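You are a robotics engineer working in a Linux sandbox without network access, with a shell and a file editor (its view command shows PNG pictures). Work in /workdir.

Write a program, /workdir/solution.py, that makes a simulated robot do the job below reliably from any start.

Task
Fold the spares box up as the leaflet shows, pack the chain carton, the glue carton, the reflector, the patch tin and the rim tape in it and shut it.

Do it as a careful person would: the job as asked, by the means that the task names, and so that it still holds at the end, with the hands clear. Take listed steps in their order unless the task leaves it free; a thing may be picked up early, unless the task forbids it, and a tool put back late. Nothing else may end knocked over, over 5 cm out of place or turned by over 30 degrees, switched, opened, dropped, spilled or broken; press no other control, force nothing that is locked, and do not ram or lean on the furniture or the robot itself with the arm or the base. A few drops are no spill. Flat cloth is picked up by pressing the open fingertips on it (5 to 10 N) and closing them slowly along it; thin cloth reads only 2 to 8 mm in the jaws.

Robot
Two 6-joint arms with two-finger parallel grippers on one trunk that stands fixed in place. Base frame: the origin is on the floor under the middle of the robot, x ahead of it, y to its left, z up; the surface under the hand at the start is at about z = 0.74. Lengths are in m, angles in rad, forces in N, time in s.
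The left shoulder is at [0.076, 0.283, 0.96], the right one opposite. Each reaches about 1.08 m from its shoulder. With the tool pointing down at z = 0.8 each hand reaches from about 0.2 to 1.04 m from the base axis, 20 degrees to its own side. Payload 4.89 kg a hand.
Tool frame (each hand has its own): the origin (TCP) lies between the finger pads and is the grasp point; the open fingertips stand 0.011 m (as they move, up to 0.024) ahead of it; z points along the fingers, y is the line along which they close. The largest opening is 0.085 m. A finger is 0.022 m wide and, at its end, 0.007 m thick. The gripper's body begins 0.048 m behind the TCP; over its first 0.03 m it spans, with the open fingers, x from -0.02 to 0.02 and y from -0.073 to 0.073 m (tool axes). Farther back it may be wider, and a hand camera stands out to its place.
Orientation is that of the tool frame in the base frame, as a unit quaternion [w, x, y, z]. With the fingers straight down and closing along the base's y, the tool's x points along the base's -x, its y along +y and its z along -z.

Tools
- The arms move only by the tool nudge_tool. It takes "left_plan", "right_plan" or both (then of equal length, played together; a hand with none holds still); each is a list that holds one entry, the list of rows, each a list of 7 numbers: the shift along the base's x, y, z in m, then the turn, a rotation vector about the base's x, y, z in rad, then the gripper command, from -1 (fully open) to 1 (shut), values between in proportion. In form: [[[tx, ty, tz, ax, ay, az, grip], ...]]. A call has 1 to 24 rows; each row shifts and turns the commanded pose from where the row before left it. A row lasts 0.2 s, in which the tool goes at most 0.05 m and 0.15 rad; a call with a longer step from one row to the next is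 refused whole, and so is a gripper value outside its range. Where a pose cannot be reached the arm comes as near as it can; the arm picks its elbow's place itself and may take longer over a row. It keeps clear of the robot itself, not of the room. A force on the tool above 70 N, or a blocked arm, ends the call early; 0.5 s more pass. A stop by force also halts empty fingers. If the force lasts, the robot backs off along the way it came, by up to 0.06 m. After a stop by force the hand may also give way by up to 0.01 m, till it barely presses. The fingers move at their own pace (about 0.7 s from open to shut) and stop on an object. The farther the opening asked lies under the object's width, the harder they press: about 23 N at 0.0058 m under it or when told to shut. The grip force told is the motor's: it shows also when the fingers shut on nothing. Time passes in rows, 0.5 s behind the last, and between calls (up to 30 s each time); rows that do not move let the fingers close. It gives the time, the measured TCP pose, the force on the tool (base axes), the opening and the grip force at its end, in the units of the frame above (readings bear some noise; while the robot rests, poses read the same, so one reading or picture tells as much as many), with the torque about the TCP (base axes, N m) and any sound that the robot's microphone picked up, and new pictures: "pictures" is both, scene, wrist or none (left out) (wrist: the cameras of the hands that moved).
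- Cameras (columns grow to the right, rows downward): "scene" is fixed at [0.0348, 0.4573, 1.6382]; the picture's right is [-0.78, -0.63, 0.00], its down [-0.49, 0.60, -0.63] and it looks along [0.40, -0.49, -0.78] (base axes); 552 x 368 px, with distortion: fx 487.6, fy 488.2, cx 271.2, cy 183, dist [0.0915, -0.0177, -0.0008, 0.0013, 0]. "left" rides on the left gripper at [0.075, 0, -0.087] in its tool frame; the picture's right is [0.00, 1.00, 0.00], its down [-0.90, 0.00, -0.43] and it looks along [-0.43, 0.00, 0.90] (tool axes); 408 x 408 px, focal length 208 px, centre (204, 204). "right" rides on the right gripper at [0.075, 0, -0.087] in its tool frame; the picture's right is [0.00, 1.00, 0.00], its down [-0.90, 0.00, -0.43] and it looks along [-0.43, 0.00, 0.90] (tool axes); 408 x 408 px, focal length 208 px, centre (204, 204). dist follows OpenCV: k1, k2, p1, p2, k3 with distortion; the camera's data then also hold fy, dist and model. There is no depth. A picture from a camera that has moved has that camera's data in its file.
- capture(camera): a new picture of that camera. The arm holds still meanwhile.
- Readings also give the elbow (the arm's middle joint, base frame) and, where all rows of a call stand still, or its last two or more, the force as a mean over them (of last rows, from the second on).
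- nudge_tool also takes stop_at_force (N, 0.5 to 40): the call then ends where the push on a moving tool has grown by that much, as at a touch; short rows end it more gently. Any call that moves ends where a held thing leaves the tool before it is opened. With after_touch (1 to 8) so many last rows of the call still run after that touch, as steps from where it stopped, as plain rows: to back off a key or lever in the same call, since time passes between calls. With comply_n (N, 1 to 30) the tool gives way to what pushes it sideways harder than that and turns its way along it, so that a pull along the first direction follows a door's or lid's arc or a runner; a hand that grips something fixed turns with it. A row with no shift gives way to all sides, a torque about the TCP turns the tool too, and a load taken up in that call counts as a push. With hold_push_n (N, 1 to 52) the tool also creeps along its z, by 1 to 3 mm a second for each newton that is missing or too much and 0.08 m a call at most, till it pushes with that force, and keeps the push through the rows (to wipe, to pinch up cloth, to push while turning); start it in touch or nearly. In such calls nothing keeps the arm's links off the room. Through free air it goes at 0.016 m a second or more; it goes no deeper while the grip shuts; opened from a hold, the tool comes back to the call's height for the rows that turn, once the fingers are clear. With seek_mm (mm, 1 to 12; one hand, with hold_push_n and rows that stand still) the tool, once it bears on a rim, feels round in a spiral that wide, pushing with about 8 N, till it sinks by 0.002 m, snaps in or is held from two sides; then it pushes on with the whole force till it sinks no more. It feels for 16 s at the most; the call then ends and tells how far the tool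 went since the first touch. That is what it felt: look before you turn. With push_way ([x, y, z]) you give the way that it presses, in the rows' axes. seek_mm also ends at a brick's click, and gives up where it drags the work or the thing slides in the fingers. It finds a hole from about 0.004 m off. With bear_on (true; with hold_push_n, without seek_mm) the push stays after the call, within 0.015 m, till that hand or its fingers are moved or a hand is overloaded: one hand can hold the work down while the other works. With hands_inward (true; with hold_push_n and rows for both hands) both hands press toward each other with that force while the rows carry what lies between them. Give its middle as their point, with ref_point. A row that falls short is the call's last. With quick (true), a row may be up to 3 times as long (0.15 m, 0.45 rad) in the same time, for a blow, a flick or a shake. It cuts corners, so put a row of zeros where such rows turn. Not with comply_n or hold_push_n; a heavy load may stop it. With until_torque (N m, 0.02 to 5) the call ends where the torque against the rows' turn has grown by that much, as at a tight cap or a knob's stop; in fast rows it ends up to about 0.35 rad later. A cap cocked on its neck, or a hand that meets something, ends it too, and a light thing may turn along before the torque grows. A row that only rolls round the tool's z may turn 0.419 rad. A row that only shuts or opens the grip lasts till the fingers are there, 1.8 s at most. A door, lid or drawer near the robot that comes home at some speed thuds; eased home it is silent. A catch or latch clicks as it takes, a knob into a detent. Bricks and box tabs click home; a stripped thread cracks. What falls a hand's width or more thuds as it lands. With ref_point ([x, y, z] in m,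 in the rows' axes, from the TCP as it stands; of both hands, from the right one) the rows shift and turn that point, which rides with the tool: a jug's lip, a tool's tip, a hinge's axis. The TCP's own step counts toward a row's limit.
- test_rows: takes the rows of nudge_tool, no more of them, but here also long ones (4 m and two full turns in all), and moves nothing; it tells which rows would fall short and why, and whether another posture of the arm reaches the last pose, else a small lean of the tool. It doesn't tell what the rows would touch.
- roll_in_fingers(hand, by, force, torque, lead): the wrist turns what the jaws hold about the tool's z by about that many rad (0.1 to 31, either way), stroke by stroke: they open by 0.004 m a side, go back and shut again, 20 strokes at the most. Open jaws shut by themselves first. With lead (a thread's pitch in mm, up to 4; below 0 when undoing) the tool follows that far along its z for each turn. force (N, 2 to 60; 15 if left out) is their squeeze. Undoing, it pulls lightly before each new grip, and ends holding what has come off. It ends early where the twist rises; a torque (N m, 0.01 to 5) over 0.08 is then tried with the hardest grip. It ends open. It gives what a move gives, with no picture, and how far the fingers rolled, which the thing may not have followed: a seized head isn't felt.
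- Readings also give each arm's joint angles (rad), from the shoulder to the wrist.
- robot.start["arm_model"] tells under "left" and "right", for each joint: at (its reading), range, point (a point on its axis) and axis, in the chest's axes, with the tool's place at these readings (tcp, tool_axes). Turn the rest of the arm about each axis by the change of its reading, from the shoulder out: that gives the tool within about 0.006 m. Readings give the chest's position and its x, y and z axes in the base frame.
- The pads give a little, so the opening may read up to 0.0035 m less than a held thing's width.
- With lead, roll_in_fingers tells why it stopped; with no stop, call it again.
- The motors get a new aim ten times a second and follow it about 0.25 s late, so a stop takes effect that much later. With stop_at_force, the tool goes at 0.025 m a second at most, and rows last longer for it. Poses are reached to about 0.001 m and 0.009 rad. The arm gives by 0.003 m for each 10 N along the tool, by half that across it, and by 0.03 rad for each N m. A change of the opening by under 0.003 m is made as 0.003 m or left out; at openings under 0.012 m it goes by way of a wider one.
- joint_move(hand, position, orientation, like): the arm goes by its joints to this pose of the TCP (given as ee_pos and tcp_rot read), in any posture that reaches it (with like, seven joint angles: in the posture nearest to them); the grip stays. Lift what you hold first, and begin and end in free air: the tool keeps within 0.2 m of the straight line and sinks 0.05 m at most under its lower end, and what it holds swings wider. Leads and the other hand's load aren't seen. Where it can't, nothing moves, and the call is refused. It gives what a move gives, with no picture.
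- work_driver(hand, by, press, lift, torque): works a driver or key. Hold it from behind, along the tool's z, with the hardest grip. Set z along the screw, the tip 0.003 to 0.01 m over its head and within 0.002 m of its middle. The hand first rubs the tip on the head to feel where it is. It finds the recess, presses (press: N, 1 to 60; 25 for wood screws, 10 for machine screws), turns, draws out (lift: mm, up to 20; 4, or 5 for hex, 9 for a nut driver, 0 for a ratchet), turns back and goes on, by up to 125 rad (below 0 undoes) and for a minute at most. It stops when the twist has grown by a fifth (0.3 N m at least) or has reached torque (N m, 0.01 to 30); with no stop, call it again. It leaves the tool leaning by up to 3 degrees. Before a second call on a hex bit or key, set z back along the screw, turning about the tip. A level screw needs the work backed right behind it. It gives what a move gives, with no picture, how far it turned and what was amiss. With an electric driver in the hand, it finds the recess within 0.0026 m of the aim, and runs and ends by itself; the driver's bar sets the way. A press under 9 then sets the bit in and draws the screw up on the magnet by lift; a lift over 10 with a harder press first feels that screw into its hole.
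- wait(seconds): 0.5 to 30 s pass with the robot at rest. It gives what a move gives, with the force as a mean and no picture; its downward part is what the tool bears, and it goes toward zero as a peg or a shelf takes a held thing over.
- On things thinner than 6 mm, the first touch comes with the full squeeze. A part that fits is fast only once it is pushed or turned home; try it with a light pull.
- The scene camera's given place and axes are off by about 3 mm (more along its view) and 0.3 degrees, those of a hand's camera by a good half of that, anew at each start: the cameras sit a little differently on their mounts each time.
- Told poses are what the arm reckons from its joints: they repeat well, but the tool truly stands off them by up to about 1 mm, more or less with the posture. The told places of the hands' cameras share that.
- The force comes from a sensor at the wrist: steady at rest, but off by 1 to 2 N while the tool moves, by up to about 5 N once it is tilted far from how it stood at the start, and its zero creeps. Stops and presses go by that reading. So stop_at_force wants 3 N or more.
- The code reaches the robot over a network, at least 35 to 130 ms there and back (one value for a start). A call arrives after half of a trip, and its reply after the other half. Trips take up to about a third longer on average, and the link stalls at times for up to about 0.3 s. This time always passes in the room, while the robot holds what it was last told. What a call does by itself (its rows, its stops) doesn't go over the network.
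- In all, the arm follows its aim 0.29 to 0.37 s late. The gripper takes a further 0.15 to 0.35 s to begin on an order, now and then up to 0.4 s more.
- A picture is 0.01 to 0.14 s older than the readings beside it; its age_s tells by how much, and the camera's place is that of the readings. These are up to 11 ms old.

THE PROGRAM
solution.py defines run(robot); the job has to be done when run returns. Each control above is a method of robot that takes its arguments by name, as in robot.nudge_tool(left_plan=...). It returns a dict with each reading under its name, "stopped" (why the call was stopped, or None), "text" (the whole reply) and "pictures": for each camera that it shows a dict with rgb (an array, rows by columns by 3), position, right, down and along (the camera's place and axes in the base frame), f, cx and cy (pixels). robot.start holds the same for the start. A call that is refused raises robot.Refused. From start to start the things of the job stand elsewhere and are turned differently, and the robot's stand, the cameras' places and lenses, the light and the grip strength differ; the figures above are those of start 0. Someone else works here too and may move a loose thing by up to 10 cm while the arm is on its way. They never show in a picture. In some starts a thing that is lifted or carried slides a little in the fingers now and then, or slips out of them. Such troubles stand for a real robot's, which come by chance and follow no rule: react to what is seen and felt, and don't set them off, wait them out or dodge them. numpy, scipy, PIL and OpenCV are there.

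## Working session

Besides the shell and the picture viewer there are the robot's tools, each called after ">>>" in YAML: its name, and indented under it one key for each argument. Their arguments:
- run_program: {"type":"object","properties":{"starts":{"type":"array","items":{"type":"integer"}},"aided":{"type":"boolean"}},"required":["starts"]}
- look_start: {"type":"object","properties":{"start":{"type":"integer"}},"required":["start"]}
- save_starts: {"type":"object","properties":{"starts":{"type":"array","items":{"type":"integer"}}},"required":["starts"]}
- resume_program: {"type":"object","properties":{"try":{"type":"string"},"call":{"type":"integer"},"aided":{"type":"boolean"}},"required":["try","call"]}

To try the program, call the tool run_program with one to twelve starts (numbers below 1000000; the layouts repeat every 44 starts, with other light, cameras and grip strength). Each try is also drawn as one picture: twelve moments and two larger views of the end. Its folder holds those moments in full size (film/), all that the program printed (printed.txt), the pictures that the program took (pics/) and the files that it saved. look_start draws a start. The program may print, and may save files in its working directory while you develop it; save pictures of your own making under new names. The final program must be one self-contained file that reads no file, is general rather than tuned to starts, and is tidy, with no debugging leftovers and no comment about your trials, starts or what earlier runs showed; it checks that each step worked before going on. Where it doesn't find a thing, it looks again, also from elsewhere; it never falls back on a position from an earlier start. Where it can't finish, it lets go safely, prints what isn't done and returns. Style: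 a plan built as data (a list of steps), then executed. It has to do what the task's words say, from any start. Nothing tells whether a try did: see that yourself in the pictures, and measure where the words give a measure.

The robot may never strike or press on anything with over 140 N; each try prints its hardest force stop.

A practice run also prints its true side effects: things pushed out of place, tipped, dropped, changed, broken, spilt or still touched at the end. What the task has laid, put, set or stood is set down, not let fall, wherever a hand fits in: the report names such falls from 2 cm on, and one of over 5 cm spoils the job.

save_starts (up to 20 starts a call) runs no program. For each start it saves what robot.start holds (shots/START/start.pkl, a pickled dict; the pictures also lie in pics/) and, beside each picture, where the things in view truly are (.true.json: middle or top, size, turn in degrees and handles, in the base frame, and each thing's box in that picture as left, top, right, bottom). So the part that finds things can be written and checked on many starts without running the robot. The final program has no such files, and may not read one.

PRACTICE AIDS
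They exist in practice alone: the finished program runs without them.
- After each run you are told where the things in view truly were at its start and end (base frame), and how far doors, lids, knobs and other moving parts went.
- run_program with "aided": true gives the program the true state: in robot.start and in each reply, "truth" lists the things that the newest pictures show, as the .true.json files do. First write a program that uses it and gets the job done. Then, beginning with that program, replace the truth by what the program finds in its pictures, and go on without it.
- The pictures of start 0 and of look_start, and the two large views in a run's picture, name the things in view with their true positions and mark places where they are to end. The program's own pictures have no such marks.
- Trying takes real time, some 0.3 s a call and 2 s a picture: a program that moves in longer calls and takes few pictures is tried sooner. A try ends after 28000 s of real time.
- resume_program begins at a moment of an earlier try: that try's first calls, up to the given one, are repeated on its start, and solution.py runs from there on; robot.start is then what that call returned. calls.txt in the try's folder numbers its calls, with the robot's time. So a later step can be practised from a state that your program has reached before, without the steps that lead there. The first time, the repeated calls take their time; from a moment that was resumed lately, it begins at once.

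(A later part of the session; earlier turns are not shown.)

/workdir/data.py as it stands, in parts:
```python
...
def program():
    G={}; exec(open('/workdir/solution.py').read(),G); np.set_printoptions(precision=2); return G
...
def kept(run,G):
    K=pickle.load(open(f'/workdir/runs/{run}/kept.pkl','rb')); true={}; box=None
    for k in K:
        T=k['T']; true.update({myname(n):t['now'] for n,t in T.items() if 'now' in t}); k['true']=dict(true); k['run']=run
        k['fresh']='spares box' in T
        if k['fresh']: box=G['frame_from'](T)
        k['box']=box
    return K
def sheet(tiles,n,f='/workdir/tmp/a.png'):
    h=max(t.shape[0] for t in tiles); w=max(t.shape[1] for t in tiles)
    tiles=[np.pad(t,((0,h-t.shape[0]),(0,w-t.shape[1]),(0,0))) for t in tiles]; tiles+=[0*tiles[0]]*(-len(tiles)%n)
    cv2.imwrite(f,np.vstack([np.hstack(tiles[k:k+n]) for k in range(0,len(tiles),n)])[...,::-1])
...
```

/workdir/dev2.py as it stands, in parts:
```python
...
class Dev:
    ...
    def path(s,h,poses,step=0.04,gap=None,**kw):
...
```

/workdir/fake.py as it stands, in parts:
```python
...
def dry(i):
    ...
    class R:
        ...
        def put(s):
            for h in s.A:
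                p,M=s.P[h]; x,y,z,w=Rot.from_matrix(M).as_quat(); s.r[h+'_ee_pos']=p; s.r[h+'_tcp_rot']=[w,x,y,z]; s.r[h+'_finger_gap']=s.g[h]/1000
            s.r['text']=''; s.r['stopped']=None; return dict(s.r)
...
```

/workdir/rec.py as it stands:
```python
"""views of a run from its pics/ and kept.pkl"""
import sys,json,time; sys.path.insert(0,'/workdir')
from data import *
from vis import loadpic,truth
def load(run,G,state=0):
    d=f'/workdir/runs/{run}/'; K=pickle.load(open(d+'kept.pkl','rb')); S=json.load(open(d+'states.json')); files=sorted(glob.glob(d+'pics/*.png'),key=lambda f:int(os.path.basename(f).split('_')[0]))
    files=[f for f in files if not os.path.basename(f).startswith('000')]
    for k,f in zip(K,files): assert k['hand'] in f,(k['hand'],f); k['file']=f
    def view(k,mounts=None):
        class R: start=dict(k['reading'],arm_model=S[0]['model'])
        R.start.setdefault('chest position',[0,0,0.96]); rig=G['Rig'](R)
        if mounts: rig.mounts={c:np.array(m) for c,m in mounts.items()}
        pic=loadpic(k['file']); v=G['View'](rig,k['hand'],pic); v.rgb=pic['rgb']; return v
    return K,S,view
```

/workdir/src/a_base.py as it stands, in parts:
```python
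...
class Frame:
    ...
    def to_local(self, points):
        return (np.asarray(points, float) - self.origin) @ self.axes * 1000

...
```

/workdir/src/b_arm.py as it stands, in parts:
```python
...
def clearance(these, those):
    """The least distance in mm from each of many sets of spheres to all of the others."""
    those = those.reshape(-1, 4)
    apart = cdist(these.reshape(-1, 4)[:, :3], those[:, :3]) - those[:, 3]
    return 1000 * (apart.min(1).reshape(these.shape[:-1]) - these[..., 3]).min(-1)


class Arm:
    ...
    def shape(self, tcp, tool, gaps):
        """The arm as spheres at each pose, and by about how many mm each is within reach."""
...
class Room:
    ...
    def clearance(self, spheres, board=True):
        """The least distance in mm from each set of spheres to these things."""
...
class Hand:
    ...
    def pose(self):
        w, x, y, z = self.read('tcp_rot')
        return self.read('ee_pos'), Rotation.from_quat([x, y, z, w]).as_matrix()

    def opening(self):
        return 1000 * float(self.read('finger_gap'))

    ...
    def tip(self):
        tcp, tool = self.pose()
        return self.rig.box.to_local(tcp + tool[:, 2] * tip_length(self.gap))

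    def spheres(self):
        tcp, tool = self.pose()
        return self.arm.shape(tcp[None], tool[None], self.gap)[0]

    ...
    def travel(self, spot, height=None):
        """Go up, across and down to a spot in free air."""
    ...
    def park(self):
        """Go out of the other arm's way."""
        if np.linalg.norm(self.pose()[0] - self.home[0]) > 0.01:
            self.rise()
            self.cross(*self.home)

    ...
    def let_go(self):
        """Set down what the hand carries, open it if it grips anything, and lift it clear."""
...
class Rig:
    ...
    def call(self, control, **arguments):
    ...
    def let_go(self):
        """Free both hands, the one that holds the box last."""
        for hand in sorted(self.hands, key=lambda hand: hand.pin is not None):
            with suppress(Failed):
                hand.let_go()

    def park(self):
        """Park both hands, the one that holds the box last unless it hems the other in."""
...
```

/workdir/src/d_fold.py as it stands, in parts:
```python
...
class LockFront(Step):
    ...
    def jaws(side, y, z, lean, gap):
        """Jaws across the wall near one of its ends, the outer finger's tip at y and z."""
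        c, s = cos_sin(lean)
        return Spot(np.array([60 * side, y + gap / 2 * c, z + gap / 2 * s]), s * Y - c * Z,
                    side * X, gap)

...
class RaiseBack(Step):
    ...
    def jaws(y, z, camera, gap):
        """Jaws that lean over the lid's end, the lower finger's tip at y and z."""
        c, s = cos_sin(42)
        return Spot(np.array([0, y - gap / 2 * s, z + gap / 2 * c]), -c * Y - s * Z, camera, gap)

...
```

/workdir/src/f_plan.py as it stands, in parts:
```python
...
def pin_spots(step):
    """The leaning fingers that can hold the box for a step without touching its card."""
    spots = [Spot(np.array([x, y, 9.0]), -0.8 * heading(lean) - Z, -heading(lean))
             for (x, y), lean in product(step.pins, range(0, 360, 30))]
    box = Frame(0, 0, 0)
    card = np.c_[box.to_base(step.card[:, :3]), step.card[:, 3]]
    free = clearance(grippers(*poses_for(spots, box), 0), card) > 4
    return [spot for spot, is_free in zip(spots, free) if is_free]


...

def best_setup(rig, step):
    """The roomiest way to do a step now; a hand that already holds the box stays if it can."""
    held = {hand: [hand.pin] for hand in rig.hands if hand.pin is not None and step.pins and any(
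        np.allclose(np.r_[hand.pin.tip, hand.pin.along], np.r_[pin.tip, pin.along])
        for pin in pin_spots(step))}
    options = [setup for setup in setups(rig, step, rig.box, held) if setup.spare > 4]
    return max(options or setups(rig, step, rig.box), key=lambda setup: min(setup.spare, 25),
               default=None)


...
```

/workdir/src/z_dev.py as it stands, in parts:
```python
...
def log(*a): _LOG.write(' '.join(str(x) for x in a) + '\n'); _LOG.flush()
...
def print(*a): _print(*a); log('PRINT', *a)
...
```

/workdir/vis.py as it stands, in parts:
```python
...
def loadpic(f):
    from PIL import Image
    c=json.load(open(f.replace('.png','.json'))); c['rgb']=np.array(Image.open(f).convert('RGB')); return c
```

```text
truly, at the end (base frame, m): spares box middle [0.453, 0.012, 0.741], turned 168.0 degrees; chain carton middle [0.753, 0.317, 0.76], turned -89.0 degrees; spares box inside top [0.453, 0.011, 0.743], turned 168.0 degrees; glue carton middle [0.683, 0.315, 0.759], turned -96.0 degrees; reflector middle [0.62, 0.363, 0.758], turned -87.0 degrees; patch tin middle [0.599, 0.277, 0.758], turned -82.0 degrees; rim tape middle [0.542, 0.354, 0.757], turned -92.0 degrees; spares box inner wall middle [0.474, 0.112, 0.804], turned to 37.6 degrees (shut 90.0, open 0.0); spares box right front ear middle [0.4, 0.114, 0.768], turned to 89.2 degrees (shut 90.0, open 0.0); spares box wall top middle [0.478, 0.134, 0.786], turned to 56.5 degrees (shut 90.0, open 0.0); spares box left side middle [0.552, -0.008, 0.768], turned to 89.9 degrees (shut 90.0, open 0.0); spares box front wall middle [0.475, 0.118, 0.762], turned to 50.8 degrees (shut 90.0, open 0.0); spares box left back ear middle [0.506, -0.088, 0.768], turned to 91.6 degrees (shut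 90.0, open 0.0); spares box left front ear middle [0.542, 0.084, 0.768], turned to 89.2 degrees (shut 90.0, open 0.0); spares box right side middle [0.354, 0.033, 0.768], turned to 90.0 degrees (shut 90.0, open 0.0); spares box right back ear middle [0.365, -0.059, 0.768], turned to 90.4 degrees (shut 90.0, open 0.0)
truly, parts that move: spares box left back ear turns from 90 (shut) to 0 (open) degrees: 0 at the start, -62.3 to 164.7 on the way, 91.6 at the end; spares box left side turns from 90 (shut) to 0 (open) degrees: 0 at the start, 0 to 155.9 on the way, 89.9 at the end; spares box left lid wing turns from 90 (shut) to 0 (open) degrees: 0 at the start, 0 to 0.2 on the way, 0.2 at the end; spares box left front ear turns from 90 (shut) to 0 (open) degrees: -0 at the start, -62.3 to 164 on the way, 89.2 at the end; spares box back wall turns from 90 (shut) to 0 (open) degrees: -0 at the start, -0.1 to 0.2 on the way, 0.1 at the end; spares box lid turns from 90 (shut) to 0 (open) degrees: 0 at the start, -0.1 to 0.1 on the way, -0 at the end; spares box front wall turns from 90 (shut) to 0 (open) degrees: -0 at the start, -0.1 to 89.4 on the way, 50.8 at the end; spares box wall top turns from 90 (shut) to 0 (open) degrees: -0 at the start, -0.1 to 97.5 on the way, 56.5 at the end
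Trying again, as the inner wall is not folded down.
Trying again, as the inner wall is not folded down.
Trying again, as the inner wall is not folded down.
Trying again, as the inner wall is not folded down.
Stopped, as the inner wall is not folded down. Not done: fold the wall top over and the inner wall down; fold the back wall up; pack the chain carton; pack the glue carton; pack the reflector; pack the patch tin; pack the rim tape; fold the far wing up; fold the near wing up; fold the flap up; lift the lid; shut the lid

start 77: the program ran to its end; ended at 1339 s after 563 calls; force stops 0; side effects: none; picture: runs/049_start77/film.png
truly, at the start (base frame, m): spares box middle [0.446, -0.26, 0.741], turned 168.0 degrees; chain carton middle [0.541, 0.096, 0.76], turned 85.0 degrees; spares box inside top [0.446, -0.262, 0.743], turned 168.0 degrees; glue carton middle [0.611, 0.091, 0.759], turned 78.0 degrees; reflector middle [0.669, 0.037, 0.758], turned 87.0 degrees; patch tin middle [0.698, 0.12, 0.758], turned 92.0 degrees; rim tape middle [0.748, 0.038, 0.757], turned 82.0 degrees; box leaflet middle [0.785, -0.322, 0.873], turned -79.0 degrees; spares box left side middle [0.572, -0.286, 0.741], turned to 0.0 degrees (shut 90.0, open 0.0); spares box left back ear middle [0.548, -0.401, 0.741], turned to 0.0 degrees (shut 90.0, open 0.0); spares box left front ear middle [0.596, -0.171, 0.741], turned to -0.0 degrees (shut 90.0, open 0.0); spares box left lid wing middle [0.514, -0.514, 0.741], turned to 0.0 degrees (shut 90.0, open 0.0); spares box back wall middle [0.422, -0.376, 0.741], turned to -0.0 degrees (shut 90.0, open 0.0); spares box front wall middle [0.471, -0.144, 0.741], turned to -0.0 degrees (shut 90.0, open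 0.0); spares board middle [0.652, 0.081, 0.744], turned 82.0 degrees; spares box wall top middle [0.477, -0.115, 0.741], turned to -0.0 degrees (shut 90.0, open 0.0)
truly, at the end (base frame, m): spares box middle [0.473, -0.215, 0.741], turned -174.0 degrees; chain carton middle [0.431, -0.196, 0.754], turned -83.0 degrees; spares box inside top [0.473, -0.217, 0.743], turned -174.0 degrees; glue carton middle [0.517, -0.221, 0.753], turned -174.0 degrees; reflector middle [0.511, -0.169, 0.752], turned -84.0 degrees; spares box lid middle [0.474, -0.222, 0.791], turned to 94.3 degrees (shut 90.0, open 0.0); spares box wall top middle [0.464, -0.127, 0.795], turned to 85.0 degrees (shut 90.0, open 0.0); spares box inner wall middle [0.465, -0.131, 0.769], turned to 94.2 degrees (shut 90.0, open 0.0); spares box back wall middle [0.482, -0.307, 0.768], turned to 87.9 degrees (shut 90.0, open 0.0); spares box lid flap middle [0.465, -0.135, 0.766], turned to 85.5 degrees (shut 90.0, open 0.0); spares box left lid wing middle [0.57, -0.21, 0.77], turned to 89.4 degrees (shut 90.0, open 0.0); spares box right lid wing middle [0.377, -0.229, 0.77], turned to 90.2 degrees (shut 90.0, open 0.0); spares box front wall middle [0.464, -0.123, 0.768], turned to 89.5 degrees (shut 90.0, open 0.0); spares box left side middle [0.574, -0.205, 0.768], turned to 89.6 degrees (shut 90.0, open 0.0); spares box right side middle [0.372, -0.225, 0.768], turned to 89.7 degrees (shut 90.0, open 0.0); spares box right back ear middle [0.41, -0.31, 0.768], turned to 89.9 degrees (shut 90.0, open 0.0)
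truly, parts that move: spares box left side turns from 90 (shut) to 0 (open) degrees: 0 at the start, 0 to 154 on the way, 89.6 at the end; spares box left back ear turns from 90 (shut) to 0 (open) degrees: 0 at the start, -55.6 to 163.9 on the way, 89.5 at the end; spares box left front ear turns from 90 (shut) to 0 (open) degrees: -0 at the start, -55.7 to 163.8 on the way, 89.6 at the end; spares box left lid wing turns from 90 (shut) to 0 (open) degrees: 0 at the start, 0 to 154.4 on the way, 89.4 at the end; spares box back wall turns from 90 (shut) to 0 (open) degrees: -0 at the start, -0.1 to 88.1 on the way, 87.9 at the end; spares box front wall turns from 90 (shut) to 0 (open) degrees: -0 at the start, -0.1 to 90.5 on the way, 89.5 at the end; spares box wall top turns from 90 (shut) to 0 (open) degrees: -0 at the start, -0.3 to 85.8 on the way, 85 at the end; spares box inner wall turns from 90 (shut) to 0 (open) degrees: 0 at the start, 0 to 127.5 on the way, 94.2 at the end
The box is folded, packed and shut.

start 82: the program ran to its end; ended at 1366 s after 593 calls; force stops 0; side effects: none; picture: runs/049_start82/film.png
truly, at the start (base frame, m): spares box middle [0.355, -0.115, 0.741], turned -165.0 degrees; chain carton middle [0.344, 0.187, 0.76], turned -171.0 degrees; spares box inside top [0.356, -0.117, 0.743], turned -165.0 degrees; glue carton middle [0.333, 0.256, 0.759], turned -178.0 degrees; reflector middle [0.371, 0.325, 0.758], turned -169.0 degrees; patch tin middle [0.283, 0.333, 0.758], turned -164.0 degrees; rim tape middle [0.351, 0.401, 0.757], turned -174.0 degrees; box leaflet middle [0.681, -0.039, 0.873], turned -77.0 degrees; spares box left side middle [0.479, -0.081, 0.741], turned to 0.0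 degrees (shut 90.0, open 0.0); spares box left front ear middle [0.448, 0.032, 0.741], turned to -0.0 degrees (shut 90.0, open 0.0); spares box left back ear middle [0.51, -0.195, 0.741], turned to 0.0 degrees (shut 90.0, open 0.0); spares box front wall middle [0.324, -0.001, 0.741], turned to -0.0 degrees (shut 90.0, open 0.0); spares box wall top middle [0.316, 0.028, 0.741], turned to -0.0 degrees (shut 90.0, open 0.0); spares box inner wall middle [0.309, 0.056, 0.741], turned to -0.0 degrees (shut 90.0, open 0.0); spares board middle [0.332, 0.298, 0.744], turned -174.0 degrees; spares box back wall middle [0.386, -0.229, 0.741], turned to -0.0 degrees (shut 90.0, open 0.0)
truly, at the end (base frame, m): spares box middle [0.4, -0.107, 0.741], turned -158.0 degrees; chain carton middle [0.353, -0.097, 0.754], turned 112.0 degrees; spares box inside top [0.401, -0.108, 0.743], turned -158.0 degrees; glue carton middle [0.444, -0.1, 0.753], turned 22.0 degrees; reflector middle [0.424, -0.054, 0.752], turned -67.0 degrees; patch tin middle [0.385, -0.168, 0.752], turned 129.0 degrees; rim tape middle [0.455, -0.142, 0.751], turned 105.0 degrees; spares box lid middle [0.403, -0.113, 0.791], turned to 94.4 degrees (shut 90.0, open 0.0); spares box right back ear middle [0.366, -0.216, 0.768], turned to 89.5 degrees (shut 90.0, open 0.0); spares box back wall middle [0.435, -0.193, 0.768], turned to 87.7 degrees (shut 90.0, open 0.0); spares box right lid wing middle [0.312, -0.147, 0.77], turned to 89.7 degrees (shut 90.0, open 0.0); spares box left back ear middle [0.5, -0.162, 0.768], turned to 89.5 degrees (shut 90.0, open 0.0); spares box right side middle [0.306, -0.145, 0.768], turned to 89.7 degrees (shut 90.0, open 0.0); spares box wall top middle [0.367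, -0.025, 0.795], turned to 83.7 degrees (shut 90.0, open 0.0); spares box left lid wing middle [0.492, -0.075, 0.77], turned to 90.5 degrees (shut 90.0, open 0.0); spares box left side middle [0.494, -0.069, 0.768], turned to 90.0 degrees (shut 90.0, open 0.0)
truly, parts that move: spares box left side turns from 90 (shut) to 0 (open) degrees: 0 at the start, 0 to 155.8 on the way, 90 at the end; spares box left front ear turns from 90 (shut) to 0 (open) degrees: -0 at the start, -61.9 to 163.7 on the way, 89.6 at the end; spares box left back ear turns from 90 (shut) to 0 (open) degrees: 0 at the start, -61.9 to 162.5 on the way, 89.5 at the end; spares box front wall turns from 90 (shut) to 0 (open) degrees: -0 at the start, -0.1 to 90.5 on the way, 89.5 at the end; spares box wall top turns from 90 (shut) to 0 (open) degrees: -0 at the start, -0.2 to 84.8 on the way, 83.7 at the end; spares box inner wall turns from 90 (shut) to 0 (open) degrees: -0 at the start, -0 to 131.9 on the way, 95.5 at the end; spares box back wall turns from 90 (shut) to 0 (open) degrees: -0 at the start, -0.1 to 87.7 on the way, 87.7 at the end; spares box lid flap turns from 90 (shut) to 0 (open) degrees: 0 at the start, -0.4 to 122 on the way, 85.4 at the end
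The box is folded, packed and shut.

start 83: the program ran to its end; ended at 1241 s after 542 calls; force stops 0; side effects: none; picture: runs/049_start83/film.png
truly, at the start (base frame, m): spares box middle [0.513, -0.11, 0.741], turned -177.0 degrees; chain carton middle [0.727, 0.214, 0.76], turned -89.0 degrees; spares box inside top [0.513, -0.112, 0.743], turned -177.0 degrees; glue carton middle [0.657, 0.212, 0.759], turned -96.0 degrees; reflector middle [0.595, 0.26, 0.758], turned -87.0 degrees; patch tin middle [0.574, 0.174, 0.758], turned -82.0 degrees; rim tape middle [0.516, 0.25, 0.757], turned -92.0 degrees; box leaflet middle [0.801, -0.176, 0.873], turned -88.0 degrees; spares box left side middle [0.641, -0.104, 0.741], turned to 0.0 degrees (shut 90.0, open 0.0); spares box left front ear middle [0.635, 0.014, 0.741], turned to -0.0 degrees (shut 90.0, open 0.0); spares box left back ear middle [0.647, -0.221, 0.741], turned to 0.0 degrees (shut 90.0, open 0.0); spares box front wall middle [0.508, 0.008, 0.741], turned to -0.0 degrees (shut 90.0, open 0.0); spares box back wall middle [0.519, -0.228, 0.741], turned to -0.0 degrees (shut 90.0, open 0.0); spares box wall top middle [0.506, 0.038, 0.741], turned to -0.0 degrees (shut 90.0, open 0.0); spares box inner wall middle [0.505, 0.067, 0.741], turned to -0.0 degrees (shut 90.0, open 0.0); spares box left lid wing middle [0.642, -0.339, 0.741], turned to 0.0 degrees (shut 90.0, open 0.0)
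truly, at the end (base frame, m): spares box middle [0.511, -0.109, 0.741], turned -177.0 degrees; chain carton middle [0.472, -0.088, 0.754], turned -87.0 degrees; spares box inside top [0.512, -0.111, 0.743], turned -177.0 degrees; glue carton middle [0.556, -0.116, 0.753], turned -178.0 degrees; spares box back wall middle [0.516, -0.202, 0.768], turned to 87.8 degrees (shut 90.0, open 0.0); spares box right back ear middle [0.443, -0.201, 0.768], turned to 90.1 degrees (shut 90.0, open 0.0); spares box lid middle [0.512, -0.116, 0.792], turned to 94.1 degrees (shut 90.0, open 0.0); spares box left back ear middle [0.588, -0.194, 0.768], turned to 90.2 degrees (shut 90.0, open 0.0); spares box right lid wing middle [0.415, -0.118, 0.771], turned to 89.7 degrees (shut 90.0, open 0.0); spares box right side middle [0.41, -0.114, 0.768], turned to 89.7 degrees (shut 90.0, open 0.0); spares box wall top middle [0.508, -0.021, 0.795], turned to 85.0 degrees (shut 90.0, open 0.0); spares box left side middle [0.613, -0.105, 0.768], turned to 89.7 degrees (shut 90.0, open 0.0); spares box inner wall middle [0.508, -0.025, 0.769], turned to 94.2 degrees (shut 90.0, open 0.0); spares box front wall middle [0.507, -0.018, 0.768], turned to 89.5 degrees (shut 90.0, open 0.0); box leaflet middle [0.801, -0.176, 0.873], turned -88.0 degrees
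truly, parts that move: spares box left side turns from 90 (shut) to 0 (open) degrees: 0 at the start, 0 to 157.8 on the way, 89.7 at the end; spares box left front ear turns from 90 (shut) to 0 (open) degrees: -0 at the start, -68.5 to 163.7 on the way, 89.6 at the end; spares box left back ear turns from 90 (shut) to 0 (open) degrees: 0 at the start, -68.5 to 162.7 on the way, 90.2 at the end; spares box front wall turns from 90 (shut) to 0 (open) degrees: -0 at the start, -0.1 to 90.5 on the way, 89.5 at the end; spares box back wall turns from 90 (shut) to 0 (open) degrees: -0 at the start, -0.1 to 87.8 on the way, 87.8 at the end; spares box wall top turns from 90 (shut) to 0 (open) degrees: -0 at the start, -0.2 to 85.7 on the way, 85 at the end; spares box inner wall turns from 90 (shut) to 0 (open) degrees: -0 at the start, -0 to 127.6 on the way, 94.2 at the end; spares box left lid wing turns from 90 (shut) to 0 (open) degrees: 0 at the start, 0 to 158.3 on the way, 91.8 at the end
Trying again, as the reflector is not between the fingers.
The box is folded, packed and shut.

start 81: the program ran to its end; ended at 739 s after 317 calls; force stops 0; side effects: none; picture: runs/049_start81/film.png
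truly, at the start (base frame, m): spares box middle [0.327, -0.226, 0.741], turned 177.0 degrees; chain carton middle [0.455, 0.065, 0.76], turned -170.0 degrees; spares box inside top [0.327, -0.228, 0.743], turned 177.0 degrees; glue carton middle [0.442, 0.134, 0.759], turned -177.0 degrees; reflector middle [0.48, 0.203, 0.758], turned -168.0 degrees; patch tin middle [0.392, 0.21, 0.758], turned -163.0 degrees; rim tape middle [0.459, 0.279, 0.757], turned -173.0 degrees; box leaflet middle [0.69, -0.111, 0.873], turned -91.0 degrees; spares box left side middle [0.455, -0.234, 0.741], turned to 0.0 degrees (shut 90.0, open 0.0); spares box left back ear middle [0.448, -0.351, 0.741], turned to 0.0 degrees (shut 90.0, open 0.0); spares board middle [0.441, 0.176, 0.744], turned -173.0 degrees; spares box left front ear middle [0.461, -0.116, 0.741], turned to -0.0 degrees (shut 90.0, open 0.0); spares box left lid wing middle [0.431, -0.467, 0.741], turned to 0.0 degrees (shut 90.0, open 0.0); spares box back wall middle [0.32, -0.344, 0.741], turned to -0.0 degrees (shut 90.0, open 0.0); spares box front wall middle [0.333, -0.108, 0.741], turned to -0.0 degrees (shut 90.0, open 0.0); spares box wall top middle [0.335, -0.078, 0.741], turned to -0.0 degrees (shut 90.0, open 0.0)
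truly, at the end (base frame, m): spares box middle [0.409, -0.272, 0.741], turned -144.0 degrees; chain carton middle [0.455, 0.065, 0.76], turned -170.0 degrees; spares box inside top [0.41, -0.273, 0.743], turned -144.0 degrees; glue carton middle [0.442, 0.134, 0.759], turned -177.0 degrees; reflector middle [0.48, 0.203, 0.758], turned -168.0 degrees; rim tape middle [0.459, 0.279, 0.757], turned -173.0 degrees; spares box right back ear middle [0.4, -0.387, 0.77], turned to 89.9 degrees (shut 90.0, open 0.0); spares box right side middle [0.325, -0.332, 0.768], turned to 85.6 degrees (shut 90.0, open 0.0); spares box left back ear middle [0.519, -0.301, 0.768], turned to 91.0 degrees (shut 90.0, open 0.0); spares box back wall middle [0.478, -0.368, 0.742], turned to 0.0 degrees (shut 90.0, open 0.0); spares box inner wall middle [0.33, -0.161, 0.807], turned to 47.1 degrees (shut 90.0, open 0.0); spares box left side middle [0.491, -0.213, 0.768], turned to 90.0 degrees (shut 90.0, open 0.0); spares box right front ear middle [0.297, -0.244, 0.77], turned to 90.8 degrees (shut 90.0, open 0.0); spares box wall top middle [0.331, -0.163, 0.778], turned to 4.0 degrees (shut 90.0, open 0.0); spares box left front ear middle [0.416, -0.158, 0.768], turned to 90.4 degrees (shut 90.0, open 0.0); spares box front wall middle [0.344, -0.181, 0.759], turned to 40.4 degrees (shut 90.0, open 0.0)
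truly, parts that move: spares box left side turns from 90 (shut) to 0 (open) degrees: 0 at the start, 0 to 157.8 on the way, 90 at the end; spares box left back ear turns from 90 (shut) to 0 (open) degrees: 0 at the start, -68.3 to 164.2 on the way, 91 at the end; spares box left front ear turns from 90 (shut) to 0 (open) degrees: -0 at the start, -68.3 to 162.6 on the way, 90.4 at the end; spares box left lid wing turns from 90 (shut) to 0 (open) degrees: 0 at the start, 0 to 0.1 on the way, 0.1 at the end; spares box back wall turns from 90 (shut) to 0 (open) degrees: -0 at the start, -0.1 to 0.2 on the way, 0 at the end; spares box front wall turns from 90 (shut) to 0 (open) degrees: -0 at the start, -0.1 to 82.2 on the way, 40.4 at the end; spares box wall top turns from 90 (shut) to 0 (open) degrees: -0 at the start, -0.4 to 15.6 on the way, 4 at the end; spares box lid flap turns from 90 (shut) to 0 (open) degrees: 0 at the start, 0 to 0.2 on the way, 0.2 at the end
Trying again, as the right hand was stopped: out of reach.
Trying again, as the right hand was stopped: out of reach.
Trying again, as the right hand was stopped: out of reach.
Trying again, as the right hand was stopped: out of reach.
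Stopped, as the right hand was stopped: out of reach. Not done: fold the wall top over and the inner wall down; fold the back wall up; pack the chain carton; pack the glue carton; pack the reflector; pack the patch tin; pack the rim tape; fold the far wing up; fold the near wing up; fold the flap up; lift the lid; shut the lid
```

```bash
cd /workdir
cat > lg.sh <<'E'
cat /workdir/runs/$1/log.txt | sed "s/  */ /g; s/\[ /[/g; s/Not done.*//" | tr '\n' ';' | sed 's/;>/\n>/g'; echo
E
sh lg.sh 049_start70; sh lg.sh 049_start74 | tail -4;  sh lg.sh 049_start81 | tail -7
```

```text
 locate 10 blank ok 0.89/596 [457. -133. 186.]; locate 10 table ok 0.44/414 [244. 520. -0.]; locate 10 leaflet ok 0.82/465 [634. -113. -85.]; locate 10 board ok 0.76/409 [577. 230. 82.]
> near side up l sp17 pin[-30 0]/90 calls 30 42; seen ns=93 | true ns=93 nbe=-38 nfe=-38; slide l [45. -25.] 8; true ns=90
> far side up l sp6 pin[30 0]/90 calls 63 95; seen fs=93 | true fs=93 fbe=-36 ffe=-36
> far back ear in l sp45 pin[30 260]/60 calls 117 131; seen fbe=92 fs=89 | true fbe=93 fs=86
> far front ear in l sp44 pin[30 260]/60 calls 142 142; seen ffe=92 fs=88 | true 
> near back ear in l sp9 pin[30 260]/60 calls 153 153; seen nbe=91 ns=86 | true nbe=91 ns=86
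> near front ear in l sp24 pin[30 260]/60 calls 164 164; seen nfe=91 ns=86 | true nfe=93; true ffe=91
> front wall up l sp26 pin[30 45]/180 calls 175 189; seen fw=41 wt=7 iw=46 | true fw=41 wt=3
> wall top over and the inner wall down l sp15 pin[30 45]/180 calls 211 211; ! stop 219 stopped in row 3 (left hand): the held thing left the tool; the commanded pose is now the measured one; ! 234 heard: click, click; true wt=87 iw=92 fw=90 fs=89 nfe=90 ns=89
> back wall up r sp72 pin[-30 -20]/0 calls 239 255; seen bw=11 l=9 f=1 | true 
> pack the chain carton r sp92 calls 285 289; sight 293 chain carton [2.5 0.5 -0.2] 0.79; ! stop 299 stopped in row 9 (right hand): the held thing left the tool; the commanded pose is now the measured one; sight 303 chain carton [3.3 5. -3.4] 0.84; true l=9 bw=11 f=9;PRINT Trying again, as the chain carton slipped out of the fingers.
> pack the chain carton r sp92 calls 306 307; locate 310 chain carton NO 0.53/71 [588. 140. 116.];PRINT Trying again, as the chain carton is not where it was.
> pack the chain carton r sp92 calls 317 317; locate 320 chain carton NO 0.55/69 [588. 140. 116.];PRINT Trying again, as the chain carton is not where it was.
> pack the chain carton r sp92 calls 327 327; locate 330 chain carton NO 0.49/71 [590. 141. 119.];PRINT Trying again, as the chain carton is not where it was.
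> pack the chain carton r sp92 calls 337 337; locate 340 chain carton NO 0.57/70 [588. 139. 116.];PRINT Stopped, as the chain carton is not where it was. ;END t 808 calls 347 look mean [0.9 -0.3 0.2] sd [0.4 0.8 0.1] ns=89 nbe=91 nfe=90 fs=89 fbe=93 ffe=91 fw=90 wt=87 iw=92 l=9 bw=11 f=9;
> wall top over and the inner wall down l sp26 pin[-30 0]/90 calls 245 264; ! stop 273 stopped in row 3 (left hand): the held thing left the tool; the commanded pose is now the measured one;PRINT Trying again, as the inner wall is not folded down.; true ffe=89; ?look l 293 [-1.1 -4.1 -0.5] 0.59/496 pics 2; ?look l 300 [-0.6 -3.9 -0.7] 0.61/400 pics 2
> wall top over and the inner wall down l sp26 pin[-30 0]/90 calls 281 300;PRINT Trying again, as the inner wall is not folded down.; ?look l 328 [-0.9 -3.6 -0.6] 0.61/492 pics 2; ?look l 335 [-1.2 -3.6 -0.6] 0.64/398 pics 2
> wall top over and the inner wall down l sp26 pin[-30 0]/90 calls 316 335;PRINT Trying again, as the inner wall is not folded down.; ?look l 363 [-0.5 -4. -0.5] 0.62/492 pics 2; ?look l 370 [-0.4 -3.8 -0.4] 0.64/402 pics 2
> wall top over and the inner wall down l sp26 pin[-30 0]/90 calls 351 370;PRINT Stopped, as the inner wall is not folded down. ;END t 884 calls 386 look mean [-0.7 -1.6 -0.3] sd [0.5 1.7 0.3] ns=88 nfe=91 nbe=91 fs=90 ffe=89 fbe=92 fw=51 wt=56 iw=35;
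> near back ear in r sp6 pin[0 -180]/150 calls 163 194; seen nbe=91 ns=85 | true nbe=90
> front wall up r sp21 pin[30 45]/180 calls 206 221; seen fw=42 wt=7 iw=47 | true fw=42 wt=4
> wall top over and the inner wall down r sp18 pin[30 45]/180 calls 243 243; ! 244 right hand out of reach, approached as far as the arm can: row 10 (row 10: the arm would meet the other arm; short by 0.;PRINT Trying again, as the right hand was stopped: out of reach.; true iw=47
> wall top over and the inner wall down r sp18 pin[30 45]/180 calls 245 261; ! 262 right hand out of reach, approached as far as the arm can: row 9 (row 9: the arm would meet the other arm; short by 0.00;PRINT Trying again, as the right hand was stopped: out of reach.
> wall top over and the inner wall down r sp18 pin[30 45]/180 calls 263 279; ! 280 right hand out of reach, approached as far as the arm can: row 9 (row 9: the arm would meet the other arm; short by 0.00;PRINT Trying again, as the right hand was stopped: out of reach.
> wall top over and the inner wall down r sp18 pin[30 45]/180 calls 281 297; ! 298 right hand out of reach, approached as far as the arm can: row 9 (row 9: the arm would meet the other arm; short by 0.00;PRINT Trying again, as the right hand was stopped: out of reach.
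> wall top over and the inner wall down r sp18 pin[30 45]/180 calls 299 315; ! 316 right hand out of reach, approached as far as the arm can: row 9 (row 9: the arm would meet the other arm; short by 0.00;PRINT Stopped, as the right hand was stopped: out of reach. ;END t 739 calls 317 look mean [-0.6 -0.6 0.1] sd [0.7 0.7 0.1] fs=90 ffe=91 fbe=91 ns=87 nbe=90 nfe=91 fw=42 wt=4 iw=47;
```

```bash
cd /workdir && ls runs/049_start70 runs/049_start70/film; sed -n 292,303p runs/049_start70/calls.txt | cut -c1-260; sh lg.sh 049_start53 | tail -13 | cut -c1-520; sh lg.sh 049_start83 | grep pack; sh lg.sh 049_start63 | grep pack
```

```text
runs/049_start70:
calls.txt
film
film.png
kept.pkl
log.txt
pics
printed.txt
solution.py
states.json

runs/049_start70/film:
00_0s.png
01_35s.png
02_81s.png
03_107s.png
04_138s.png
05_182s.png
06_262s.png
07_330s.png
08_413s.png
09_515s.png
10_716s.png
11_808s.png
292 708.3 s nudge_tool
293 708.4 s capture
294 709.4 s nudge_tool
295 712.1 s nudge_tool
296 713.4 s nudge_tool
297 714.5 s wait
298 716.0 s nudge_tool
299 718.3 s nudge_tool
300 719.8 s nudge_tool
301 724.2 s nudge_tool
302 725.1 s nudge_tool
303 725.2 s capture
> pack the chain carton l sp92 calls 298 299; sight 304 chain carton [0.4 -0.1 -0.1] 0.84; set 46.1 5.7
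> pack the glue carton l sp92 calls 318 318; sight 322 glue carton [-1.4 2.1 -0.4] 0.95; set 25.7 7.5
> pack the reflector r sp92 calls 336 338; sight 342 reflector [-1.6 1.2 -0.5] 1.00; true l=9 bw=11 f=9;PRINT Trying again, as the reflector is not between the fingers.
> pack the reflector l sp92 calls 353 354; sight 357 reflector [-2.9 -0.3 0.2] 1.00; set 36.0 6.8
> pack the patch tin l sp92 calls 371 371; locate 376 patch tin NO 0.57/52 [682. 265. 6.];PRINT Trying again, as the patch tin is not where it was.
> pack the patch tin l sp92 calls 384 384; sight 387 patch tin [-1.2 0.6 -0. ] 0.95; set 52.1 5.0
> pack the rim tape r sp92 calls 402 405; sight 409 rim tape [-0.3 1.5 -0. ] 0.85; set 49.7 5.5; true bw=-0 l=0
> far wing up l sp21 pin[25 180]/-30 calls 424 438; seen fW=92 | true fW=91; true l=4; ?look r 471 [0.1 3.1 -0.7] 0.87/167 pics 1; true l=0
> flap up r sp44 pin[25 180]/-90 calls 460 477; true f=24; catch 503 20 0 [9.6 0.3]; true f=30; catch 521 20 0.7 None; catch 537 22 -0.3 None;PRINT Trying again, as the flap does not come off the table.; ! stop 544 stopped in row 4 (left hand): the force on the tool passed its limit at 95 N (the readings are from after the ; true l=3; true l=0
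> flap up r sp44 pin[-25 180]/-90 calls 542 559; catch 571 17 0 None; catch 587 20 0 None; catch 603 20 0.7 None; catch 619 22 -0.3 None;PRINT Trying again, as the flap does not come off the table.; true l=3; ?look r 634 [2.9 0.3 0.8] 0.79/189 pics 1; true l=0
> flap up r sp44 pin[-25 180]/-90 calls 624 640; catch 652 17 0 None; catch 668 20 0 None; catch 684 20 0.7 None; catch 700 22 -0.3 None;PRINT Trying again, as the flap does not come off the table.; true l=3; true l=0
> flap up r sp44 pin[-25 180]/-90 calls 705 721; catch 733 17 0 None; catch 749 20 0 None; catch 765 20 0.7 None; catch 781 22 -0.3 None;PRINT Trying again, as the flap does not come off the table.; true l=3; true l=0
> flap up r sp44 pin[-25 180]/-90 calls 786 802; catch 814 17 0 None; catch 830 20 0 None; catch 846 20 0.7 None; catch 862 22 -0.3 None;PRINT Stopped, as the flap does not come off the table. ;END t 1880 calls 867 look mean [1.3 -1. 0.2] sd [0.5 1.1 0.2] ns=89 nfe=92 nbe=93 fs=88 fbe=92 ffe=90 fw=90 wt=86 iw=93 l=0 bw=-0 f=30 fW=91;
> pack the chain carton l sp92 calls 291 292; sight 297 chain carton [-2.5 1. 0.3] 0.80; set 45.9 6.0
> pack the glue carton r sp92 calls 311 314; sight 318 glue carton [-1.4 1.4 0.3] 0.80; set 25.5 7.4
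> pack the reflector r sp92 calls 332 332; sight 336 reflector [0.2 0. 0.3] 0.99; true l=9 bw=11 f=9;PRINT Trying again, as the reflector is not between the fingers.
> pack the reflector r sp92 calls 347 347; sight 350 reflector [0.7 -0.1 0.5] 0.99; set 36.0 6.6
> pack the patch tin r sp92 calls 364 364; sight 368 patch tin [0.7 0.8 0. ] 0.73; set 52.0 5.3
> pack the rim tape r sp92 calls 382 382; sight 386 rim tape [0.3 0.9 0. ] 0.72; set 50.0 6.0; true l=0 bw=-0
> shut the lid r sp34 calls 515 516; seen bw=90 l=90 | true bw=88 l=94;PRINT The box is folded, packed and shut.;END t 1241 calls 542 look mean [0.1 -0.6 0. ] sd [0.4 0.9 0.2] ns=88 nbe=92 nfe=92 fs=89 ffe=91 fbe=91 fw=90 wt=86 iw=94 l=94 bw=88 f=73 fW=92 nW=92;
> pack the chain carton r sp65 calls 363 367; sight 371 chain carton [3. 1.2 0.5] 0.85; set 45.9 6.5
> pack the glue carton r sp83 calls 385 386; sight 390 glue carton [-0.4 0.8 1. ] 0.93; set 25.1 6.8
> pack the reflector r sp62 calls 405 405; sight 409 reflector [1.1 0.2 0.2] 0.99; set 35.9 7.2
> pack the patch tin r sp92 calls 423 423; sight 428 patch tin [1.5 0.4 0. ] 0.76; true l=10 f=10;PRINT Trying again, as the fingers do not get round the patch tin.
> pack the patch tin r sp92 calls 438 438; sight 441 patch tin [1.1 0.8 0. ] 0.80; set 51.6 4.4
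> pack the rim tape r sp92 calls 455 455; sight 460 rim tape [0.3 0.4 -0. ] 0.89; set 50.0 6.0; true bw=-0 l=0
> shut the lid r sp24 calls 591 592; seen bw=90 l=82 | true l=94 bw=88; ?look r 617 [-0.7 2.8 0. ] 0.86/165 pics 1; seen bw=90 l=90 | true f=85;PRINT The box is folded, packed and shut.;END t 1524 calls 620 look mean [-0.1 -0.1 0. ] sd [0.6 1.1 0.1] ns=90 nfe=92 nbe=91 fs=89 ffe=91 fbe=92 fw=90 wt=85 iw=94 bw=88 l=94 f=85 fW=92 nW=90;
```

```bash
cd /workdir && cat > tmp/pv.py <<'E'
"""python3 tmp/pv.py run call[,call..] ... : sheet of the program's pictures at these calls"""
import sys; sys.path.insert(0,'/workdir')
from rec import *
G=program(); tiles=[]; a=sys.argv[1:]; sc=float(os.environ.get('S',1))
for run,calls in zip(a[::2],a[1::2]):
    K,S,view=load(run,G)
    for c in map(int,calls.split(',')):
        k=min(K,key=lambda k:abs(k['call']-c)); im=loadpic(k['file'])['rgb'].copy(); im=cv2.resize(im,None,fx=sc,fy=sc,interpolation=cv2.INTER_AREA)
        cv2.putText(im,f"{run[-2:]}:{k['call']}{k['hand'][0]}",(3,14),0,0.5,(0,255,0),1); tiles.append(im)
sheet(tiles,int(os.environ.get('N',4)))
E
S=0.9 python3 tmp/pv.py 049_start70 293,303,310 049_start53 342,350,376 049_start83 336,344; python3 - <<'E'
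import pickle,numpy as np
for r,n,cs in (('70','chain carton',(293,303)),('53','reflector',(342,350,357)),('83','reflector',(336,344,350)),('63','patch tin',(428,435,441)),('53','patch tin',(357,376,381,387))):
    K=pickle.load(open(f'/workdir/runs/049_start{r}/kept.pkl','rb'))
    print(r,n,[(k['call'],k['T'][n]['centre'],k['T'][n]['yaw']) for k in K if n in k['T'] and cs[0]-1<=k['call']<=cs[-1]])
E
```

```text
70 chain carton [(293, [0.686, 0.212, 0.76], -95.0), (303, [0.59, 0.143, 0.76], -65.0)]
53 reflector [(342, [0.596, 0.255, 0.758], 25.0), (350, [0.629, 0.311, 0.758], 21.0), (353, [0.629, 0.311, 0.758], 21.0), (357, [0.629, 0.311, 0.758], 21.0)]
83 reflector [(336, [0.595, 0.26, 0.758], -87.0), (344, [0.674, 0.23, 0.758], -96.0), (347, [0.674, 0.23, 0.758], -96.0), (350, [0.674, 0.23, 0.758], -96.0)]
63 patch tin [(428, [0.599, 0.098, 0.758], 33.0), (435, [0.541, 0.13, 0.758], 33.0), (438, [0.541, 0.13, 0.758], 33.0), (441, [0.541, 0.13, 0.758], 33.0)]
53 patch tin [(357, [0.684, 0.267, 0.758], 30.0), (365, [0.684, 0.267, 0.758], 30.0), (376, [0.684, 0.267, 0.758], 30.0), (381, [0.684, 0.267, 0.758], 30.0), (384, [0.684, 0.267, 0.758], 30.0), (387, [0.684, 0.267, 0.758], 30.0)]
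```

View /workdir/tmp/a.png

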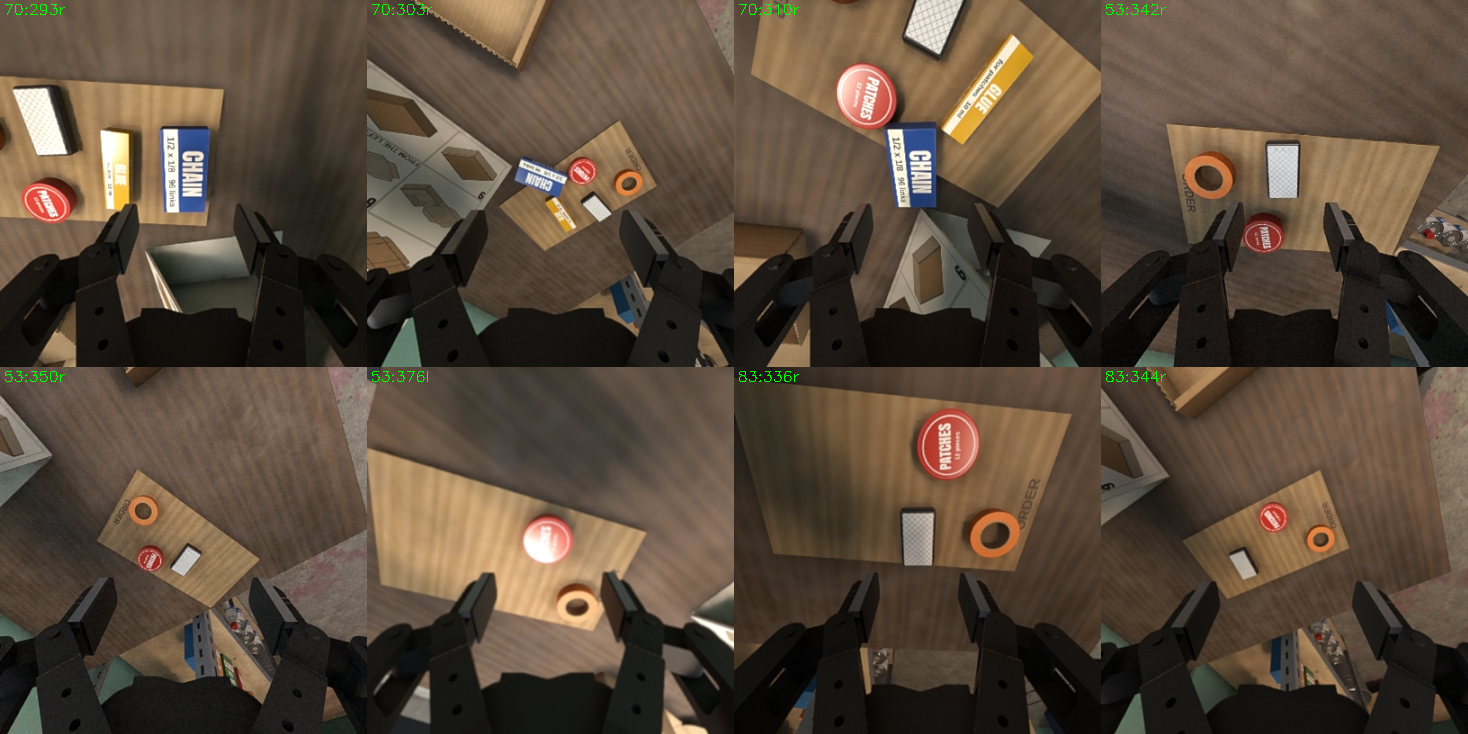

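```bash
cd /workdir && sed -n 536,548p runs/049_start53/calls.txt | tr '\n' ';'; cat > tmp/off.py <<'E'
"""offline rig at a kept picture of a run"""
import sys; sys.path.insert(0,'/workdir')
from rec import *
from scipy.spatial.transform import Rotation
def rig_at(G,run,call):
    K,S,view=load(run,G); k=[k for k in K if k['call']<=call][-1]; st=[s for s in S if s['call']<=call][-1]
    class R:
        start=dict(k['reading'],arm_model=S[0]['model']); Refused=KeyError
    rig=G['Rig'](R); G['restore'](rig,st); rig.box=G['Frame'](*k['est']); rig.folds=dict(k['folds'])
    for h in rig.hands: h.gap=min(85,round(h.opening()))
    return rig,k,st
def kinematic(G,rig,report):
    def follow(s,tcps,tools,step=40,guard=None):
        report(s,np.array(tcps),np.array(tools)); x,y,z,w=Rotation.from_matrix(tools[-1]).as_quat(); rig.reading=dict(rig.reading); rig.reading[s.name+'_ee_pos']=tcps[-1]; rig.reading[s.name+'_tcp_rot']=[w,x,y,z]; s.aim=s.pose()
    G['Hand'].follow=follow
E
cat > tmp/x3.py <<'E'
from off import *
G=program(); rig,k,st=rig_at(G,'049_start53',542); print(k['call'],k['hand'],[ (h.tip().round(),h.gap) for h in rig.hands], k['reading']['left_joint angles'],k['reading']['right_joint angles'])
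def rep(h,tcps,tools):
    sp,ease=h.arm.shape(tcps,tools,h.gap); o=h.other.spheres()
    print(h.name,len(tcps),'arm',G['clearance'](sp,o).round()[:9],'room',rig.room.clearance(sp[:,3:]).round()[:9],'ease',ease.round()[:9]); print(rig.box.to_local(tcps[:6]).round().tolist())
kinematic(G,rig,rep); rig.let_go(); rig.park()
E
cd tmp; python3 x3.py
```

```text
536 1233.5 s nudge_tool;537 1234.7 s nudge_tool;538 1236.7 s nudge_tool;539 1239.7 s nudge_tool;540 1240.7 s nudge_tool;541 1240.8 s capture;542 1242.8 s nudge_tool;543 1244.3 s nudge_tool;544 1245.6 s nudge_tool;545 1250.8 s nudge_tool;546 1256.3 s nudge_tool;547 1257.7 s nudge_tool;548 1263.3 s nudge_tool;541 right [(array([ 26., 185.,   9.]), 0), (array([ -0., 140., 250.]), 85)] [0.719, 0.787, 0.0, 1.892, 3.138, 1.035, 2.325] [0.276, -0.148, 0.0, 2.073, 1.927, 1.569, -1.225]
left 3 arm [ 63.  57. -21.] room [95. 95. 95.] ease [98. 98. 98.]
[[26.0, 169.0, 31.0], [26.0, 169.0, 37.0], [26.0, 169.0, 178.0]]
left 28 arm [-20.   7.  43.  87. 132. 176. 218. 258. 295.] room [95. 95. 95. 95. 95. 95. 95. 95. 95.] ease [113. 129. 144. 159. 151. 146. 144. 147. 138.]
[[31.0, 116.0, 190.0], [37.0, 63.0, 202.0], [43.0, 11.0, 213.0], [48.0, -41.0, 224.0], [54.0, -90.0, 234.0], [59.0, -138.0, 244.0]]
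right 16 arm [360. 356. 349. 340. 329. 313. 297. 279. 263.] room [95. 95. 95. 95. 95. 95. 95. 95. 95.] ease [192. 189. 188. 174. 160. 146. 134. 124. 116.]
[[3.0, 166.0, 274.0], [7.0, 191.0, 283.0], [10.0, 216.0, 293.0], [13.0, 242.0, 301.0], [17.0, 267.0, 309.0], [20.0, 292.0, 316.0]]
```

```bash
cd /workdir && cat runs/047*/log.txt runs/047*/printed.txt 2>/dev/null | head -12 | cut -c1-420; cat > tmp/x4.py <<'E'
from off import *
G=program(); rig,k,st=rig_at(G,'049_start81',244); print(k['call'],k['hand'],st['tag'],[ (h.tip().round(),h.gap) for h in rig.hands],rig.box.place)
def rep(h,tcps,tools):
    sp,ease=h.arm.shape(tcps,tools,h.gap); o=h.other.spheres()
    c=G['clearance'](sp,o); d=G['cdist'](sp[c.argmin(),:,:3],o[0,:,:3])-sp[c.argmin(),:,3:]-o[0,:,3]
    print(h.name,len(tcps),'arm',c.round(),np.unravel_index(d.argmin(),d.shape),'ease',ease.min().round())
kinematic(G,rig,rep); step=G['PLAN'][7]; su=G['best_setup'](rig,step); print(su.way,su.spare)
su.hand.travel(step.jaws(su.way[0],-190,56,50,85),height=140)
E
cd tmp; python3 x4.py
```

```text
left hand would fall short: row 17, 18, 19, 20, 21, 22, 23 (row 17: the arm would meet the robot's body; short by 0.006 m and 0.017 rad; no clear posture reaches the last pose from here; it does with the tool turned by [-0.14, 0.419, 0.279] rad about the base axes)
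right hand would fall short: row 17, 18, 19, 20, 21, 22, 23 (row 17: the arm would meet the robot's body; short by 0.015 m and 0.07 rad; no clear posture reaches the last pose from here; it does with the tool turned by [-0.052, 0.506, -0.087] rad about the base axes)
243 right do fold the wall top over and the inner wall down [(array([30., 45.,  9.]), 0), (array([ 86., -10., 250.]), 85)] [ 0.41 -0.28  3.77]
(1, array([0., 1., 0.])) 17.711629649967303
right 11 arm [100. 101. 103. 105. 107. 109.  80.  57.  44.  46.  49.] (np.int64(34), np.int64(14)) ease 96.0
right 1 arm [83.] (np.int64(34), np.int64(12)) ease 119.0
```

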